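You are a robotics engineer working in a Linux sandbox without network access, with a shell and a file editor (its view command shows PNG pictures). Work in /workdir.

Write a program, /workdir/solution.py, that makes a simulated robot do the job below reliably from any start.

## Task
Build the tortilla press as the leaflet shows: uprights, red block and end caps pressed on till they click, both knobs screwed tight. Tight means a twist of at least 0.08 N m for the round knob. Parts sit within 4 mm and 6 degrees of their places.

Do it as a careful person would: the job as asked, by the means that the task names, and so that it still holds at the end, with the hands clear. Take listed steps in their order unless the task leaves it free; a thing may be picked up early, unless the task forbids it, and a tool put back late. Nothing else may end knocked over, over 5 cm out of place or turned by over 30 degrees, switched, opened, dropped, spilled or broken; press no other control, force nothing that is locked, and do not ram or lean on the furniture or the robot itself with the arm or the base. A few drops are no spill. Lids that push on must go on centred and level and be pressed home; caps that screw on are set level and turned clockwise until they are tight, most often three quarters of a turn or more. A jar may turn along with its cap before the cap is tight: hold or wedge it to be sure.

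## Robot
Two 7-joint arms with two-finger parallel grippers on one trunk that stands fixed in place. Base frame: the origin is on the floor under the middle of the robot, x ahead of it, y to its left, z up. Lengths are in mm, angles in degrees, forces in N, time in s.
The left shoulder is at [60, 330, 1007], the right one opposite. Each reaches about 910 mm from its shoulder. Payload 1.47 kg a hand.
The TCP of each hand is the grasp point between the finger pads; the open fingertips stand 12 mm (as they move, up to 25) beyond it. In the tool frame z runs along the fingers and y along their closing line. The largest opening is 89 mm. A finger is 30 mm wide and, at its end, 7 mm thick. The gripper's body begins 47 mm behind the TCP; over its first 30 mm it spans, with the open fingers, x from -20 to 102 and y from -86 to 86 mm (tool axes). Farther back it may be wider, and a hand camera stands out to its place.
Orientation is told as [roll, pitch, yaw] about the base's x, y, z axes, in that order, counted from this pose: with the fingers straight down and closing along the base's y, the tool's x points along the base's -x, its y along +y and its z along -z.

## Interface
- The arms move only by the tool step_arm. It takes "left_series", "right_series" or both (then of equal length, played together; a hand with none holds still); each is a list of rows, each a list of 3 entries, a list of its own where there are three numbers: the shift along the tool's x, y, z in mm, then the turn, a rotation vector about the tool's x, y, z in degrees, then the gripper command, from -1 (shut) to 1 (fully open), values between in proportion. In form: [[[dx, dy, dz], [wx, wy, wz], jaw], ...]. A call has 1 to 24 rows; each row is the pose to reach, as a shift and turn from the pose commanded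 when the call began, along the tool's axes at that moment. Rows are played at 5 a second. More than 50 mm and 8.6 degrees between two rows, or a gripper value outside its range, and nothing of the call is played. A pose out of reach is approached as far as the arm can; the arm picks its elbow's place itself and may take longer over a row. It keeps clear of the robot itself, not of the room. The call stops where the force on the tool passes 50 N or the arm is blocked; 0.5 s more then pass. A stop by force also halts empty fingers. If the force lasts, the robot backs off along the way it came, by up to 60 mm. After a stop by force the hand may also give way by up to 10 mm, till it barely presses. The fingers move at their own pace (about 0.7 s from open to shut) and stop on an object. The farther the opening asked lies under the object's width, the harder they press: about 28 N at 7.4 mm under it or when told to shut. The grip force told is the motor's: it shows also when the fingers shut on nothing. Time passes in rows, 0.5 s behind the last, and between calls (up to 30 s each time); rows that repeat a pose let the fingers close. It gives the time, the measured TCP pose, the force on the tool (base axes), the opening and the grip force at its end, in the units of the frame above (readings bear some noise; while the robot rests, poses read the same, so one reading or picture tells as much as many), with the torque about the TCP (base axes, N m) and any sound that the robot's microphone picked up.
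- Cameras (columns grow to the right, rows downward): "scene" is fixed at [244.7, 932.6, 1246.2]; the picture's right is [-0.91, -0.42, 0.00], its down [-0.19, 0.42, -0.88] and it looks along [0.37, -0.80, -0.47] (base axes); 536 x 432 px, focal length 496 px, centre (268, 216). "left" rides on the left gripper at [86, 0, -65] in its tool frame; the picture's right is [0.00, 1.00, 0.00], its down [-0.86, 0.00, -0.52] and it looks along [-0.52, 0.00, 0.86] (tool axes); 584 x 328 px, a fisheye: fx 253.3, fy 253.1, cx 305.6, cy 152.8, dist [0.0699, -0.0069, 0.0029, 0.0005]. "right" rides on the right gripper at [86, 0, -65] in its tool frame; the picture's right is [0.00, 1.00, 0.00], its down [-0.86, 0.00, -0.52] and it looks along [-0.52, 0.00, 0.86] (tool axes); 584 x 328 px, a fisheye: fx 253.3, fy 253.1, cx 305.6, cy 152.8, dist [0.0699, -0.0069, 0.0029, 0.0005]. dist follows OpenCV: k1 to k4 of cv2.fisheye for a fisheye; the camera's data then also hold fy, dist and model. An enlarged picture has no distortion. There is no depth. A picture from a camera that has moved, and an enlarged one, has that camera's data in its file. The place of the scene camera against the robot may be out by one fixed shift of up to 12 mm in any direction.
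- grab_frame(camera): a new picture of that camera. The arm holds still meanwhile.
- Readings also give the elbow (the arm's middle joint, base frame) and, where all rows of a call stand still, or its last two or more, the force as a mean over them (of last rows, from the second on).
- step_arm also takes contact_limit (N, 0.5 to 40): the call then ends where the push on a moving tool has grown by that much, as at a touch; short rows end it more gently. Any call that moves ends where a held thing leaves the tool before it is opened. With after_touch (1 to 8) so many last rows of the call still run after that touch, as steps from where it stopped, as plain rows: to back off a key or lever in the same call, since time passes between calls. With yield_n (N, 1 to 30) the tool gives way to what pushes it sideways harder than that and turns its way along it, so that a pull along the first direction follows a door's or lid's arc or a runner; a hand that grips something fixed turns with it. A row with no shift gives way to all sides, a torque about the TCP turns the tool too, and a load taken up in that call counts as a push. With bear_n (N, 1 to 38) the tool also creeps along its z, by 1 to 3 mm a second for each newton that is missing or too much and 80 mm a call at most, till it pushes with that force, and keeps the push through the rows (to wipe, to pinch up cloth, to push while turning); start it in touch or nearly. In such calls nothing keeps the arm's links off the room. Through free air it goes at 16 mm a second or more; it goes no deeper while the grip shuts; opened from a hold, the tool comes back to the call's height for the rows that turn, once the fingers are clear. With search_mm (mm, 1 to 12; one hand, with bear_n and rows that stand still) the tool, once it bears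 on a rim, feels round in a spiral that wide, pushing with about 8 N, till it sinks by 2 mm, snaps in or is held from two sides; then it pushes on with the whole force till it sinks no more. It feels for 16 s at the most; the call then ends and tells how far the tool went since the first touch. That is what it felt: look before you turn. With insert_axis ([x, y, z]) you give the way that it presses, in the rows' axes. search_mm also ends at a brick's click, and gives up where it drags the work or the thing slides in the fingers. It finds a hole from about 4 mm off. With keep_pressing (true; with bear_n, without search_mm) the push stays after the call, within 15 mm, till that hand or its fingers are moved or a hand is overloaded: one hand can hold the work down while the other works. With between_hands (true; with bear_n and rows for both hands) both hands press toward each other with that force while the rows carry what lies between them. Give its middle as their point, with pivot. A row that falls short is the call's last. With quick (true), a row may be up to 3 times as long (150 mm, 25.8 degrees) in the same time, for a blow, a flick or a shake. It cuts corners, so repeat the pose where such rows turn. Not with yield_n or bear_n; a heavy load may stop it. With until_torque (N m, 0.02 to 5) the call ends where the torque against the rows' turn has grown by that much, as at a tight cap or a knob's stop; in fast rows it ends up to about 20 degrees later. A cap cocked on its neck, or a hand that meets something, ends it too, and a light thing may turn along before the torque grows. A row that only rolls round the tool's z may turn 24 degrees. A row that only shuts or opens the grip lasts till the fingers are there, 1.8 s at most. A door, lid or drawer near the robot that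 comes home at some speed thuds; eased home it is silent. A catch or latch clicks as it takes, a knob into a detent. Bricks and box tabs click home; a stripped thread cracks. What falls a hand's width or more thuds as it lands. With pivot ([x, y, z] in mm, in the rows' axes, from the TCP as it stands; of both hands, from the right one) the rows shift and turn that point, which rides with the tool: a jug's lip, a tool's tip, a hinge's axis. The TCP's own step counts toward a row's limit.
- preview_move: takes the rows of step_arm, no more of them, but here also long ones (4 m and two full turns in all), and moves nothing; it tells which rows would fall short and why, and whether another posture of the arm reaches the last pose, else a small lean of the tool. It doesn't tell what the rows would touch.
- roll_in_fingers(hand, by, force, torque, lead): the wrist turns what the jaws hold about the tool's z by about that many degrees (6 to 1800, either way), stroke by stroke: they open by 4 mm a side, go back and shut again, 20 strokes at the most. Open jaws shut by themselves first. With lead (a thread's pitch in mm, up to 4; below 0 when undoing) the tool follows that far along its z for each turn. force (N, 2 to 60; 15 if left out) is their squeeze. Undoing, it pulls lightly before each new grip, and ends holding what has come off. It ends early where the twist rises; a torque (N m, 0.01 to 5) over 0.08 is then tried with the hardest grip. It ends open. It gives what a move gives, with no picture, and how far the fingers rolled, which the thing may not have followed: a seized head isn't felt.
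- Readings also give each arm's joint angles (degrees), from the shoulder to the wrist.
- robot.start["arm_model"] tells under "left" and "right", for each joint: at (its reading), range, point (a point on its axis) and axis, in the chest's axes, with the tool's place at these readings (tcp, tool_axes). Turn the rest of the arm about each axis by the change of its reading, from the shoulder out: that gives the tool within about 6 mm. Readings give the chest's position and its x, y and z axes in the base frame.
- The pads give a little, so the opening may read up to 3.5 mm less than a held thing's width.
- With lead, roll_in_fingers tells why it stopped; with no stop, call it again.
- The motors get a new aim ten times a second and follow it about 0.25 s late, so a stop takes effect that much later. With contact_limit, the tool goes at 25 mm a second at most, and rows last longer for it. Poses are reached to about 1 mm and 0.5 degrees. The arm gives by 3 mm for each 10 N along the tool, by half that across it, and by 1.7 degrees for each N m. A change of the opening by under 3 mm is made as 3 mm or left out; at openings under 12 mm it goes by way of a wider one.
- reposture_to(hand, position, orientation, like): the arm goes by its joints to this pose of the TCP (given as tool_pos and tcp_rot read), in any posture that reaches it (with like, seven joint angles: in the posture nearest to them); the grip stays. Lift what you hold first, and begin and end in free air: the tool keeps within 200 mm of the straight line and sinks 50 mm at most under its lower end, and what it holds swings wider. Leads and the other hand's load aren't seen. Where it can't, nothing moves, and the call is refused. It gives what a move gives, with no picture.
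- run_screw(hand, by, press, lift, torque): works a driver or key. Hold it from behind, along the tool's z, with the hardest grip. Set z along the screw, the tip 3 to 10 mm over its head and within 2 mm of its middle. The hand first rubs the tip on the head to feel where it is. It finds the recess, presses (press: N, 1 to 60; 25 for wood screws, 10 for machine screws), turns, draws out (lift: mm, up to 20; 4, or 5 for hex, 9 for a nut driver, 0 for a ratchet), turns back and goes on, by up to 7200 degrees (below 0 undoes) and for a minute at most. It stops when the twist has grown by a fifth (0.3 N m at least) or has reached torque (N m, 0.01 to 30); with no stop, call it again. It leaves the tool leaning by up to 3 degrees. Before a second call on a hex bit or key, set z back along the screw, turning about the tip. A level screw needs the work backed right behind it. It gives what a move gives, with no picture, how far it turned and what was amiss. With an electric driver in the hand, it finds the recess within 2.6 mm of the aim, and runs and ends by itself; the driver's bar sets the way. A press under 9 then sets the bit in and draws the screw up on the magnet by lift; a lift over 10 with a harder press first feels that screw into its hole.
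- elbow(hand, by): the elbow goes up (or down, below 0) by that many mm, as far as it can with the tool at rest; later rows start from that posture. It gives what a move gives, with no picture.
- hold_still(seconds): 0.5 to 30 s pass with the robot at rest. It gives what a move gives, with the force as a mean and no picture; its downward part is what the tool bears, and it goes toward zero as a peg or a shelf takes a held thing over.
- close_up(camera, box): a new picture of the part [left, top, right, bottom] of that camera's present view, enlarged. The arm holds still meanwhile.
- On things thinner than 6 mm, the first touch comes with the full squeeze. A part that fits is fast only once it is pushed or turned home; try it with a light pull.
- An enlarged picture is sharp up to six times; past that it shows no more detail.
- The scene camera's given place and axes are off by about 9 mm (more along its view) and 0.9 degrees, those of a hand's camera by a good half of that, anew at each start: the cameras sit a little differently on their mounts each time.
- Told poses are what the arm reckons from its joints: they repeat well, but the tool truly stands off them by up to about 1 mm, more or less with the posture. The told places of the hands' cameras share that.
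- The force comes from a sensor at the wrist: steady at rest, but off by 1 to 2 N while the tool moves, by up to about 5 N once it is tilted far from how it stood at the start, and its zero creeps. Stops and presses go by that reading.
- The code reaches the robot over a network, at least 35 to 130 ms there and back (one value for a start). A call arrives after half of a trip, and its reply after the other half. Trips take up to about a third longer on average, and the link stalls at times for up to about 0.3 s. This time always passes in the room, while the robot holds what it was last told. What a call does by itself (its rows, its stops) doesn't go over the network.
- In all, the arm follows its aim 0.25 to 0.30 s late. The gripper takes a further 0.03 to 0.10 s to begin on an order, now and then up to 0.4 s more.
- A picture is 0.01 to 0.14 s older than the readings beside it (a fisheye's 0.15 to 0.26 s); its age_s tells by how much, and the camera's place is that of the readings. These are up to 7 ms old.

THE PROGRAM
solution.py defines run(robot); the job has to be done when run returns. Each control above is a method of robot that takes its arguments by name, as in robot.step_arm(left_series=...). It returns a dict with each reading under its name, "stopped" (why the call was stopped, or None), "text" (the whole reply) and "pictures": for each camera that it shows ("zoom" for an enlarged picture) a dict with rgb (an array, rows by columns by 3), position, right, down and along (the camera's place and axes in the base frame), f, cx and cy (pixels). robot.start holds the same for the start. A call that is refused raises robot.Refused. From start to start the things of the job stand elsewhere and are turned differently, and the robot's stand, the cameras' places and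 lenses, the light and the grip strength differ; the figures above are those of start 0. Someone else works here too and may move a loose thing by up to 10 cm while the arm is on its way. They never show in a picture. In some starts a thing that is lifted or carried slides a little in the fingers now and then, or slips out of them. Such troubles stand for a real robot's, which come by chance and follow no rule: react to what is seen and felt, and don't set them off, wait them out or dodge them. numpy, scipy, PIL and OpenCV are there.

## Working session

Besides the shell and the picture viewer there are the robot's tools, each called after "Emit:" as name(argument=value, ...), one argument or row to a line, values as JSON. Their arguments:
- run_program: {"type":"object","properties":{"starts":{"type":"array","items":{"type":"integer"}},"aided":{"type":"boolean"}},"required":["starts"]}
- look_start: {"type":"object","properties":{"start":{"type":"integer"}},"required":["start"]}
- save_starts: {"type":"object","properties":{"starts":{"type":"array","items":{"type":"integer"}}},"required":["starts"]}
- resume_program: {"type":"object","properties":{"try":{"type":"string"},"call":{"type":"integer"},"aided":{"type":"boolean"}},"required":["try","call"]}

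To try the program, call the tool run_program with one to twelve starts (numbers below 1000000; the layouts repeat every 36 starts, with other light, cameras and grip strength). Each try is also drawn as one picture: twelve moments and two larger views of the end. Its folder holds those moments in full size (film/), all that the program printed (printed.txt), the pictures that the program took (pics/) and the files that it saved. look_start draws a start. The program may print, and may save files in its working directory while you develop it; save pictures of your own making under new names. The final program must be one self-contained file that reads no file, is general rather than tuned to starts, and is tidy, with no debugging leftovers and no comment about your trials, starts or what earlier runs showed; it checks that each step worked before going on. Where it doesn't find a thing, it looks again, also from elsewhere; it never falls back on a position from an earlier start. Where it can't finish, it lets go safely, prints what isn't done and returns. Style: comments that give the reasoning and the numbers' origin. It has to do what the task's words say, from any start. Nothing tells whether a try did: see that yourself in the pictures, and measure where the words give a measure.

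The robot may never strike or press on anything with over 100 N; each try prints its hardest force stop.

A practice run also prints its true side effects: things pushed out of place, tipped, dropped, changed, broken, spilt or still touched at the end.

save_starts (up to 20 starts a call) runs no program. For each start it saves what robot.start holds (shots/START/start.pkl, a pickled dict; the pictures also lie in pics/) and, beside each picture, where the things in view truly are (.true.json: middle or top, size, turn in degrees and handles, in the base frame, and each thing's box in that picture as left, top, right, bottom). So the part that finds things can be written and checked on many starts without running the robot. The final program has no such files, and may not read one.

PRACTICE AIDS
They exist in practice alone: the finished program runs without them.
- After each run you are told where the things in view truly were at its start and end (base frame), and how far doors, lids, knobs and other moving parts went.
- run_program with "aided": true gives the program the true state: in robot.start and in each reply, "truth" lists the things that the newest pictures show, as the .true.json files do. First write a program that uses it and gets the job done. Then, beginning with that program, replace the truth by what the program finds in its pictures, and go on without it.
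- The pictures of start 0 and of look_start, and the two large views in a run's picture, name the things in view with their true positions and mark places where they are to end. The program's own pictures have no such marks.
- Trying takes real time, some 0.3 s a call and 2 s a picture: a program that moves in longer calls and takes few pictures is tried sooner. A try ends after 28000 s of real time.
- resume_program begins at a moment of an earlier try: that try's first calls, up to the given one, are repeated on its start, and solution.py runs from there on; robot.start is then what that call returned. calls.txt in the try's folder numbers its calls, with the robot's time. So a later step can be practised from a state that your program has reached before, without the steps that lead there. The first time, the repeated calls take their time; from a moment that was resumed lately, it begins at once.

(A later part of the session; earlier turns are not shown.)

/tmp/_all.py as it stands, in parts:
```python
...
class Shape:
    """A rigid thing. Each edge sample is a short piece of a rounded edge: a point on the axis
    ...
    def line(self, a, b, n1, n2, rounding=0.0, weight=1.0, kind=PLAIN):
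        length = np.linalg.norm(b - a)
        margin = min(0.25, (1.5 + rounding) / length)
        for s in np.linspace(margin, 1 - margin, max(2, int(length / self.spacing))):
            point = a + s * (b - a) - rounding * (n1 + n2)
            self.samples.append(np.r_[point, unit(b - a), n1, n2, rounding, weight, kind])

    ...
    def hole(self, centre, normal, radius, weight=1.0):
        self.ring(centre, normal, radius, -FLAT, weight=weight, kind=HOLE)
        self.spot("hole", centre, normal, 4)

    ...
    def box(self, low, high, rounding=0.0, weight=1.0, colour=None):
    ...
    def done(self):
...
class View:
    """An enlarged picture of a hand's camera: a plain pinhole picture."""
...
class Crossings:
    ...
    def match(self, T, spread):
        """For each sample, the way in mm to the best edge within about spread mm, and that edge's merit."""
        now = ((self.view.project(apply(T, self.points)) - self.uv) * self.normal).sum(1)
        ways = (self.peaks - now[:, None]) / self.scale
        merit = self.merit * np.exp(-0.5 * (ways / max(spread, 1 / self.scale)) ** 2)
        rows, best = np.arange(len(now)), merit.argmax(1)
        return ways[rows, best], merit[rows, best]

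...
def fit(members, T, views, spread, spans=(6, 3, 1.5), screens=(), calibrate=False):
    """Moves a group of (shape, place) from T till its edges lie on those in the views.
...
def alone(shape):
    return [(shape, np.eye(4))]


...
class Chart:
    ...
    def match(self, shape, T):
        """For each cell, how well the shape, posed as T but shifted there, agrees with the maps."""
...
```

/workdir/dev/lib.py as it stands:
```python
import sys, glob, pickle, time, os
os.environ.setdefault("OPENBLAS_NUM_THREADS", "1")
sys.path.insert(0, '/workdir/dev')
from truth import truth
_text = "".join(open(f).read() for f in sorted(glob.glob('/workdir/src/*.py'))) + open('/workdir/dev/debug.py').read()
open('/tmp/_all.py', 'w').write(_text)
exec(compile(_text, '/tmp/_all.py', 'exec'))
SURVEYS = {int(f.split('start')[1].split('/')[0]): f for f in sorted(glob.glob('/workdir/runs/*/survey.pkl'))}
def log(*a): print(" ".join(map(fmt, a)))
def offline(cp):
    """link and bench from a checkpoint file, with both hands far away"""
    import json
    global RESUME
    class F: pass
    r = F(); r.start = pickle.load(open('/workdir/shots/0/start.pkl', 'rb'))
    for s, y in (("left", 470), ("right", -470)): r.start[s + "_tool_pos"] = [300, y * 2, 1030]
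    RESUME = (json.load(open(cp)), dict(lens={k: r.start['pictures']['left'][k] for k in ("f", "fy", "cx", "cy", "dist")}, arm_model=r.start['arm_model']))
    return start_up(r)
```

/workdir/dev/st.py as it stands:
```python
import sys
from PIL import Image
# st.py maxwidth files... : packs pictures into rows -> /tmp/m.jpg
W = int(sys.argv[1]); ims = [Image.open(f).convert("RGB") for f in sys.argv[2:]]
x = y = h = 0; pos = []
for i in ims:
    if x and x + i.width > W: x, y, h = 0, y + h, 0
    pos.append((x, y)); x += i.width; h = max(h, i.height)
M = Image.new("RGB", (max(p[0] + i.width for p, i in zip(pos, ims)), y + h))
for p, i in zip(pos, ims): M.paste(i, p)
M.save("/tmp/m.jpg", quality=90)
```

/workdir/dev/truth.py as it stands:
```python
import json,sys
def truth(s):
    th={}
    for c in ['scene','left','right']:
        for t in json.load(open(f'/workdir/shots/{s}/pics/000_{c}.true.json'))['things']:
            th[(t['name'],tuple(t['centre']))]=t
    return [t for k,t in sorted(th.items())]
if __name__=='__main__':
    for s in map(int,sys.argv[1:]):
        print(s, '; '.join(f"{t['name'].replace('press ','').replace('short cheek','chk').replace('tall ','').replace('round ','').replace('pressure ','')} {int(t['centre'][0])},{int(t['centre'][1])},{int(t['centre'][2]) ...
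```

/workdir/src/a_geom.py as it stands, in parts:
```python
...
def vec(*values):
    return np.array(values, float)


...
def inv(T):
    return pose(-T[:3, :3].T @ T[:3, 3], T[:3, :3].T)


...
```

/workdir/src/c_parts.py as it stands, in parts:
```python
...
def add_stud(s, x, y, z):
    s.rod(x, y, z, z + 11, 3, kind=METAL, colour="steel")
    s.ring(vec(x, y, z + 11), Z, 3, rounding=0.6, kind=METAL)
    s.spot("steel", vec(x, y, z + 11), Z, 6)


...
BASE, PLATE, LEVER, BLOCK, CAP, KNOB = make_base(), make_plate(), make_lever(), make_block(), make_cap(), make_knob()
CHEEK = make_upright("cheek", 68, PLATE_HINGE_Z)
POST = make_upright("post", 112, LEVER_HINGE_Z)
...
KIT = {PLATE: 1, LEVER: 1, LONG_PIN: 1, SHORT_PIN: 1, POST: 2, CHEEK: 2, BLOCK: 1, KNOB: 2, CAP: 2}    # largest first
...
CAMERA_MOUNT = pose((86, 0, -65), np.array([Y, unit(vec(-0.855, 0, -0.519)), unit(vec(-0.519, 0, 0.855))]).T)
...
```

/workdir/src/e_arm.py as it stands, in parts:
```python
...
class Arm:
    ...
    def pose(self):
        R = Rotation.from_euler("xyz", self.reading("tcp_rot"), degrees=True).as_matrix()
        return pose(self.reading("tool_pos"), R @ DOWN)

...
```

View /tmp/m.jpg

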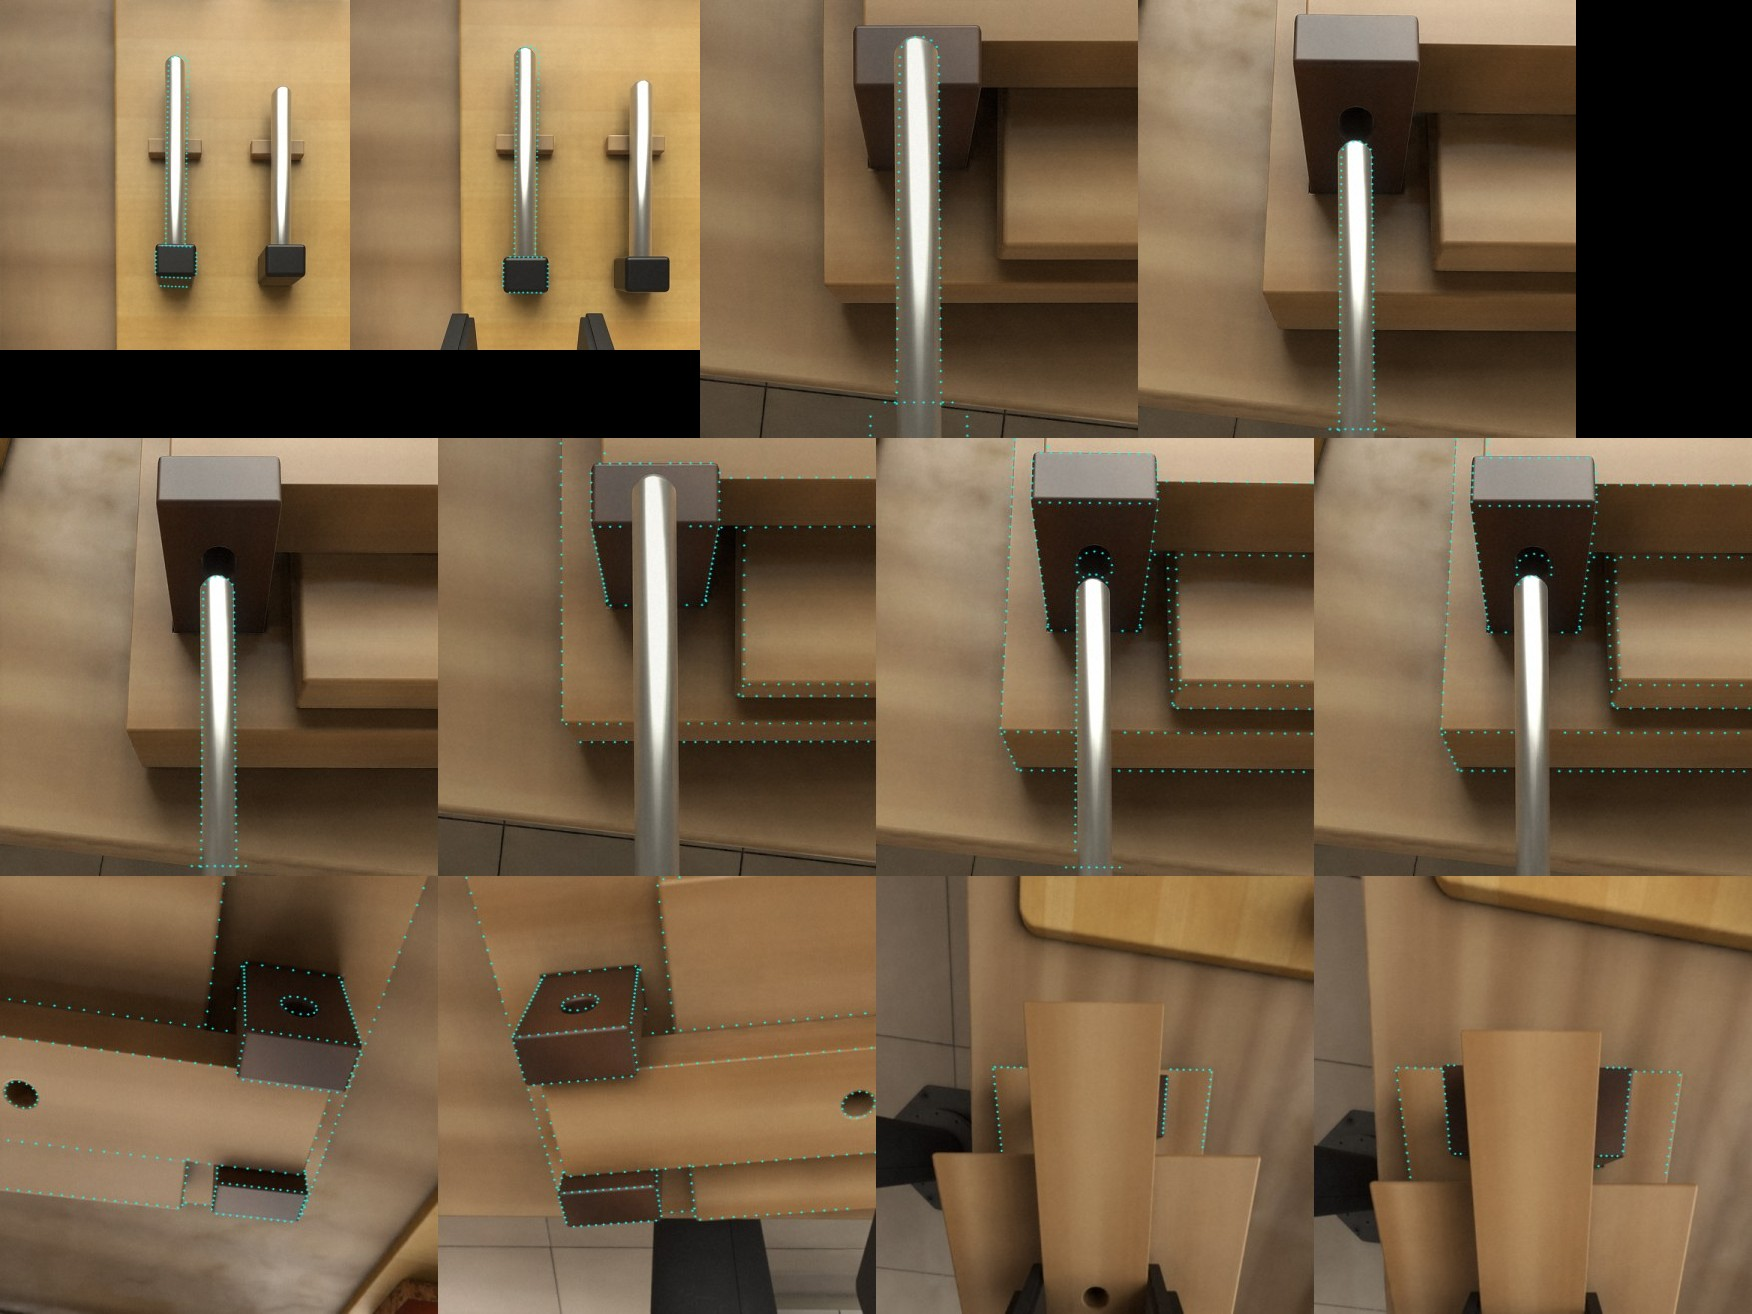

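```bash
cd /workdir && ls runs/017_start7/pics | head -4; cat runs/017_start7/pics/$(ls runs/017_start7/pics | grep json | tail -1) | cut -c1-400; echo; cat >> dev/lib.py <<'E'
def run_views(folder, calls=None):
    """{call: View} for the close-ups of a run, with the mounts of its last checkpoint"""
    import json
    cp = json.load(open(sorted(glob.glob(folder + '/cp_*.json'))[-1])); out = {}
    rows = [l.split() for l in open(folder + '/views.txt')]; files = sorted(glob.glob(folder + '/pics/*zoom*.png'))
    class A: pass
    for (call, side, opening), f in zip(rows, files):
        if calls is not None and int(call) not in calls: continue
        j = json.load(open(f[:-4] + '.json')); a = A(); st = cp['arms'][side == 'right']
        j = j.get('camera', j) if isinstance(j.get('camera'), dict) else j
        told = pose(j['position'], Rotation.from_matrix(np.array([j['right'], j['down'], j['along']]).T).as_matrix())
        a.side, a.mount_error, a.pose, a.opening, a.held, a.white = side, np.array(st[0]), told @ inv(CAMERA_MOUNT), float(opening), None, np.float32(st[5])
        out[int(call)] = View(dict(j, rgb=cv2.imread(f)[..., ::-1].copy()), a)
    return out
E
cat > /tmp/t.py <<'E'
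exec(open('/workdir/dev/lib.py').read())
import re
def feature(make):
    s = Shape("f", 1.5); make(s); s.box((500, 500, 500), (501, 501, 501), weight=0); s.done(); s.middle = s.samples[:, :3].mean(0); return s
def offset(s, T, views, free, screens=(), spans=(3, 1.5, 1)):
    # fit in the part's frame, shifts along the free axes only
    vs = []
    for v in views:
        w = copy.copy(v); w.told, w.tool = inv(T) @ v.told, inv(T) @ v.tool; vs.append(w)
    F, sc = fit(alone(s), np.eye(4), vs, np.r_[np.where(free, 3, 1e-3), 1e-3, 1e-3, 1e-3], spans, screens)
    return np.r_[F[:3, 3][np.array(free, bool)], sc]
res = {}
for folder in ['/workdir/runs/015_start%d' % n for n in (5, 7, 12, 3)] + ['/workdir/runs/017_start7']:
    if '015' in folder:
        import json; cp = sorted(glob.glob(folder + '/cp_*.json'))[0]
    allv = run_views(folder); calls = sorted(allv)
    ins = [l for l in open(folder + '/log.txt') if l.startswith('inspect')]; ovs = sorted(glob.glob(folder + '/ov_*inspect*'))
    for l, ov in zip(ins, ovs):
        m = re.match(r'inspect ([a-z ]+) (\d) ([\d.]+) \[(.*?)\]\[(.*?)\]', l); name, n = m[1], int(m[2]); c = int(ov.split('ov_')[1][:3])
        views = [allv[k] for k in calls if k <= c][-n:]
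        T = pose(list(map(float, m[4].split())), Rotation.from_euler('xyz', list(map(float, m[5].split())), degrees=True).as_matrix())
        shape = {s.name: s for s in KIT}[name]
        if shape in (CHEEK, POST):
            L = shape.corners[:, 2].max(); body = Shape("b", 3); body.box((-18, -9, -L), (18, 9, L), 1.0); body.done()
            T, sc = fit(alone(body), T, views, (2, 2, 2, 2, 2, 2), (2, 1))
            side = np.sign(T[2, 1])
            for r in (5.5, 6, 6.5): res.setdefault((name, 'hole under top 19 + (x, z)', r), []).append(offset(feature(lambda s: s.hole(vec(0, side * 9, L - 19), side * Y, r)), T, views, (1, 0, 1)))
        if shape is PLATE:
            for nm, mk, free in (('tongue end', lambda s: s.line(vec(-120, -22, 38), vec(-120, 22, 38), Z, -X), (1, 0, 0)), ('rib end', lambda s: s.line(vec(60, -22, 38), vec(60, 22, 38), Z, X), (1, 0, 0)),
                                 ('peg hole', lambda s: s.hole(vec(-15, 0, 38), Z, 5.4), (1, 1, 1)), ('stud', lambda s: add_stud(s, 45, -53, 14), (1, 1, 1)),
                                 ('slab -x', lambda s: s.line(vec(-75, -75, 14), vec(-75, 75, 14), Z, -X), (1, 0, 0)), ('slab +x', lambda s: s.line(vec(75, -75, 14), vec(75, 75, 14), Z, X), (1, 0, 0)),
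                                 ('hinge', lambda s: [s.hole(vec(-105, k * 22, 27), k * Y, 5.7) for k in (-1, 1)], (1, 0, 1))):
                res.setdefault((name, nm), []).append(offset(feature(mk), T, views, free, [(PLATE, np.eye(4))] if 'slab' in nm else (), (4, 2, 1)))
        if shape is LEVER:
            for nm, mk, free in (('+end', lambda s: s.line(vec(127.5, -15, 13), vec(127.5, 15, 13), Z, X, 1), (1, 0, 0)), ('-end', lambda s: s.line(vec(-127.5, -15, 13), vec(-127.5, 15, 13), Z, -X, 1), (1, 0, 0)),
                                 ('stud', lambda s: add_stud(s, -109.5, 0, 13), (1, 1, 1)), ('hinge', lambda s: [s.hole(vec(112.5, k * 15, 0), k * Y, 5.9) for k in (-1, 1)], (1, 0, 1))):
                res.setdefault((name, nm), []).append(offset(feature(mk), T, views, free, (), (4, 2, 1)))
for k, v in res.items(): log(k, np.round(np.median(v, 0), 2).tolist(), *([np.array(x) for x in v] if len(v) < 7 else [np.std(v, 0)]))
E
python3 /tmp/t.py
```

```text
000_left.json
000_left.png
000_right.json
000_right.png
{"position": [395.0, 67.4, 914.4], "right": [0.1202, -0.9927, -0.002], "down": [-0.9734, -0.1174, -0.197], "along": [0.1953, 0.0256, -0.9804], "f": 522.7, "cx": 292.1, "cy": 570.9, "age_s": 0.242}

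(plate tongue end) (0.15 0.70) [0.7 0.9] [0 0.6] [0.2 0.7] [0.4 0.9] [-0.1 0.6]
(plate rib end) (-1.07 0.70) [-1.6 0.7] [-1.1 0.9] [0.6 0.6] [-0.5 0.5] [-1.2 0.9]
(plate peg hole) (-0.55 0.15 -1.08 0.88) [0.3 0.2 -0.6 0.9] [-1.3 0.1 -1.6 0.7] [-0.6 0.3 -1.1 0.9] [0.2 -0.3 -0.9 0.9] [-1.5 0.2 -1.8 0.7]
(plate stud) (-0.29 -0.08 -0.98 0.73) [1 -0.5 0.5 0.8] [-0.6 -0.1 -1.1 0.7] [-0.3 0.1 -1.3 0.8] [1.7 -0.7 -0.7 0.6] [-0.8 0 -1 0.7]
(plate slab -x) (-0.83 0.70) [-0.2 0.7] [-1.2 0.7] [-0.8 0.7] [-0.1 0.8] [-1.3 0.7]
(plate slab +x) (0.06 0.75) [0.9 0.7] [0 0.8] [0.1 0.7] [0 0.7] [0.2 0.8]
(plate hinge) (0.12 0.14 0.81) [-0.1 0.7 0.9] [0.1 0.1 0.7] [0.2 0.1 0.8] [0.3 0.7 0.8] [-0.1 0 0.7]
(lever +end) (0.05 0.77) [-0.1 0.8] [0 0.8] [0.3 0.5] [0.1 0.7]
(lever -end) (0.20 0.61) [2.2 0.6] [0.2 0.6] [-0.3 0.8] [0.2 0.6]
(lever stud) (-1.24 0.28 -0.99 0.69) [-1.4 0.3 -2 0.6] [-2.3 0.3 -1.3 0.7] [-0.2 1.4 -0.7 0.7] [-1.1 -0.3 -0.5 0.7]
(lever hinge) (0.13 1.53 0.56) [0 2.4 0.6] [-0.6 2.1 0.5] [0.3 -0.5 0.7] [0.2 0.9 0.5]
(post hole under top 19 + (x, z) 5.50) (0.23 0.47 0.74) [0.6 0.5 0.1]
(post hole under top 19 + (x, z) 6) (-0.24 0.40 0.78) [0.2 0.3 0.1]
(post hole under top 19 + (x, z) 6.50) (0.02 0.40 0.74) [0.2 0.3 0.1]
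(cheek hole under top 19 + (x, z) 5.50) (0.16 0.30 0.81) [0.4 0.4 0.1]
(cheek hole under top 19 + (x, z) 6) (0.26 0.22 0.80) [0.4 0.1 0]
(cheek hole under top 19 + (x, z) 6.50) (0.09 0.29 0.82) [0.5 0.4 0.1]
```

```bash
cd /workdir && dev/lg 017 7 400 150 | awk '/===== a cheek/{c++} c>=2' | grep -v "advance\|checkpoint\|inspect" | head -62; python3 dev/st.py 1760 runs/017_start7/ov_*held_plate.jpg runs/017_start7/ov_*pick_plate.jpg runs/017_start6/ov_2*held*.jpg
```

```text
===== a cheek
plan cheek left 11.22 [721.6 315.8 783.3][ 178.2 14.4 -123.2] 52.00 [609.8 258.7 760. ][ 90. 0. -90.]
unwind left [-127.6 -31.7 146.5 98.1 20.7 57.1 -72.3] False
 pick fit 0.85 [-0.5 -0.5 -0. 0.9 0.7 0.2]
 grip 36.30 36 [ 0. -0.5 0.3 0.2 0.1 0.3]
 held [-1.8 -0. 1.3 2. 0. -0.6] 0.91
 put down [ 0.4 -0.1 -0.3 -0.1 -0. -0.2] [-0.3 -0.6 -0.2]
plan cheek left 4.18 [589.7 258.3 780.7][179.8 -44.9 -0.1] 52.00 True
unwind left [ -63.1 90.7 99.3 112.8 -88.4 83.9 -175.2] False
 pick fit 0.92 [-0.4 0.4 -0.5 -0.2 -1.3 -0.1]
 grip 35.90 36 [-0.7 0.3 0.7 -0.2 -0.3 0.1]
 held [ 0.2 -0.5 -1.3 -0.4 -4.9 0.3] 0.92
 press [ 0.5 0.3 -0.2 0. -0.3 0.1] 0.85
 held [-1.3 -0.3 1.5 -0. 4.6 -0.2] 0.85
 press [-0.1 -0.1 0.2 -0.1 -0. -0. ] 0.84
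 held [-0.5 0.2 0.9 0.2 1.8 -0. ] 0.87
 press [ 0.1 0. -0.1 -0.1 -0. -0.1] 0.82
unwind left [-52.4 -64.9 106.5 140. 89.8 13.9 175.1] False
 bear 14 [ 1.2 -0.4 -0.2 0.1 -0.3 0. ] [-4.8 1.3 13.1] 1
===== a post
unwind right [ 158.3 -57.2 -131.6 70. -36.3 56.2 158.9] False
unwind right [ 19.5 48.1 -9.1 68.9 -4.5 52.7 -133.5] False
unwind right [ -2.2 48.6 5. 69. 17.6 37.4 138.5] False
plan post right 5.30 [ 751.3 -195.9 770.7][-179. -45.4 -16. ] 52.00 True
 pick fit 0.91 [-0. 0.4 -0.4 -0.4 -0.2 -0.1]
 grip 35.90 36 [ 1. -0.4 -0.7 0. -0.3 -0.3]
 held [-2. -0. 0.7 -0. -0.9 -0.1] 0.99
 press [ 0.5 0.5 -0.1 0.2 0.3 0.1] 0.87
 held [-0.6 -0.4 0.3 -0. 0.6 -0. ] 0.99
 press [ 0. 0. 0.2 0. 0.1 -0. ] 0.88
unwind right [ 95.8 35.2 -62.4 127. 121. 3.1 101.9] False
 bear 14 [ 1.2 0.5 -0.6 -0. -0.3 -0. ] [-5.1 -2.9 14.8] 1
===== a post
plan post right 20.71 [ 812.2 -299.8 780.4][-171.2 -39.5 35.9] 52.00 [567.6 -17.7 784. ][90. 0. 90.]
 pick fit 0.86 [ 0.5 0.9 -2.9 1.8 -1.1 0.4]
 grip 35.90 36 [ 0.2 -0.4 0.3 -0.1 0.2 -0. ]
 held [ 1.1 0.1 -1.9 -0.6 -0.4 -0. ] 0.88
 put down [ 0.3 0.4 -0.4 0.1 -0.3 0.1] [-1.2 0.2 0.3]
unwind right [ 85.2 38.1 -67. 107.3 55.2 55.2 114.4] False
plan post left 10.80 [568. -17.7 808. ][179.7 -0.1 0. ] 52.00 [567.6 -17.7 784. ][ 90. -0. -60.]
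 pick fit 0.90 [-0.4 -0.3 -1. -4.6 -0.1 0.1]
 grip 36.30 36 [-0.1 -0.2 -0.6 -0.1 -0. 0.3]
 held [ 0. -0. 0.6 0.6 -0. -0.3] 0.80
 put down [-0.1 -0.2 -0. 0.1 0.1 -0. ] [-0.4 -1.1 0.2]
plan post left 4.56 [558.2 -24. 804.4][ 178.1 45.4 -151.6] 52.00 True
 pick fit 0.87 [ 1. 0.4 -0.3 -1.6 0.4 -0.1]
 grip 35.90 36 [-0.3 0.6 -0.4 0.2 -0. 0.2]
 held [-1.6 0.4 1.7 0.3 -0.1 0. ] 0.88
 press [-1.1 -0.3 -1.1 -0. -0.2 0.1] 0.83
 held [ 2. -0.6 -2.7 -0.2 -0.5 0.1] 0.94
 press [-0.1 0.1 -0.4 0. -0.1 0.2] 0.85
 held [-0. -0. -0.1 0. 0.1 0.1] 0.94
 press [-0.3 -0.2 -0.2 -0.1 -0. 0.2] 0.86
 feel in stopped in row 3 (left hand): it sank and bears again, or is held from two sides; the commanded pose is now the measured one [-1.4 0.2 -8.6 0
 bear 14 [ 0.8 -1.1 1.6 -0.1 -0.2 0.1] [-0.8 1.2 14.3] 0
 bear 26 [ 0.2 -0.4 0.5 -0.1 -0.3 0.1] [-5.2 5.5 26.1] 1
===== the plate
unwind left [ -57.7 50.7 76.2 93.8 -65.4 72.7 -104.9] False
plan plate left 6.96 [690.9 442.5 793.8][-180. -14.9 1. ] 60.00 True
 pick fit 0.83 [ 0.5 0.1 -0.2 -0. -0.2 0.1]
 grip 44.10 44 [-0.1 -0.7 0. 0.1 -0.1 -0. ]
 held [ 0.5 -0.2 -0.5 0. -0.5 0. ] 0.78
```

View /tmp/m.jpg

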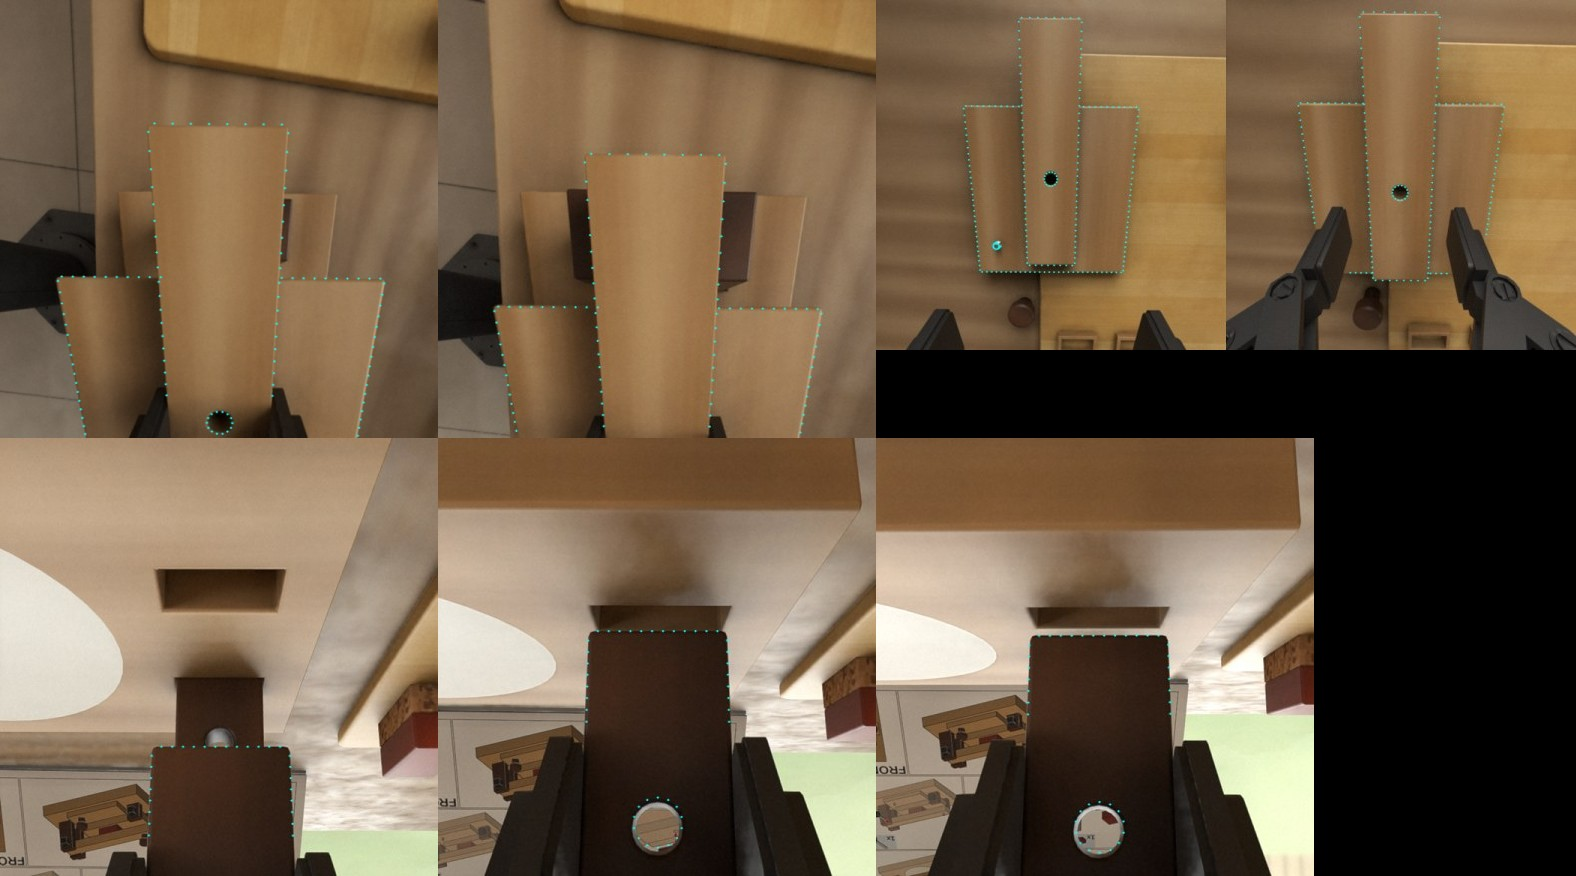

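```bash
cd /workdir && wc -l src/*.py dev/*.py && ls runs
```

```text
    91 src/a_geom.py
   125 src/b_shape.py
   224 src/c_parts.py
   175 src/d_vision.py
   213 src/e_arm.py
   152 src/f_bench.py
   182 src/g_plan.py
   235 src/h_find.py
   343 src/i_hands.py
    94 src/j_base.py
   118 src/k_job.py
    16 dev/build.py
   111 dev/debug.py
     7 dev/ed.py
    32 dev/lib.py
    50 dev/lib0.py
    19 dev/m1.py
    59 dev/m2.py
    23 dev/m3.py
    12 dev/m4.py
    18 dev/m5.py
    74 dev/measure.py
    16 dev/mont.py
    11 dev/st.py
    12 dev/t_base.py
    28 dev/t_col.py
    23 dev/t_find.py
    25 dev/t_plan.py
    10 dev/truth.py
    22 dev/x1.py
    21 dev/x2.py
    13 dev/x3.py
     6 dev/x4.py
  2560 total
002_start1
003_start1
004_start1
005_start1
007_start5
008_start5
009_start5
010_start3
011_start3
012_start3
013_start0
013_start1
014_start12
014_start13
014_start14
014_start15
014_start18
014_start21
014_start23
014_start3
014_start4
014_start5
014_start7
014_start9
015_start12
015_start3
015_start5
015_start7
016_start12
017_start12
017_start5
017_start6
017_start7
```

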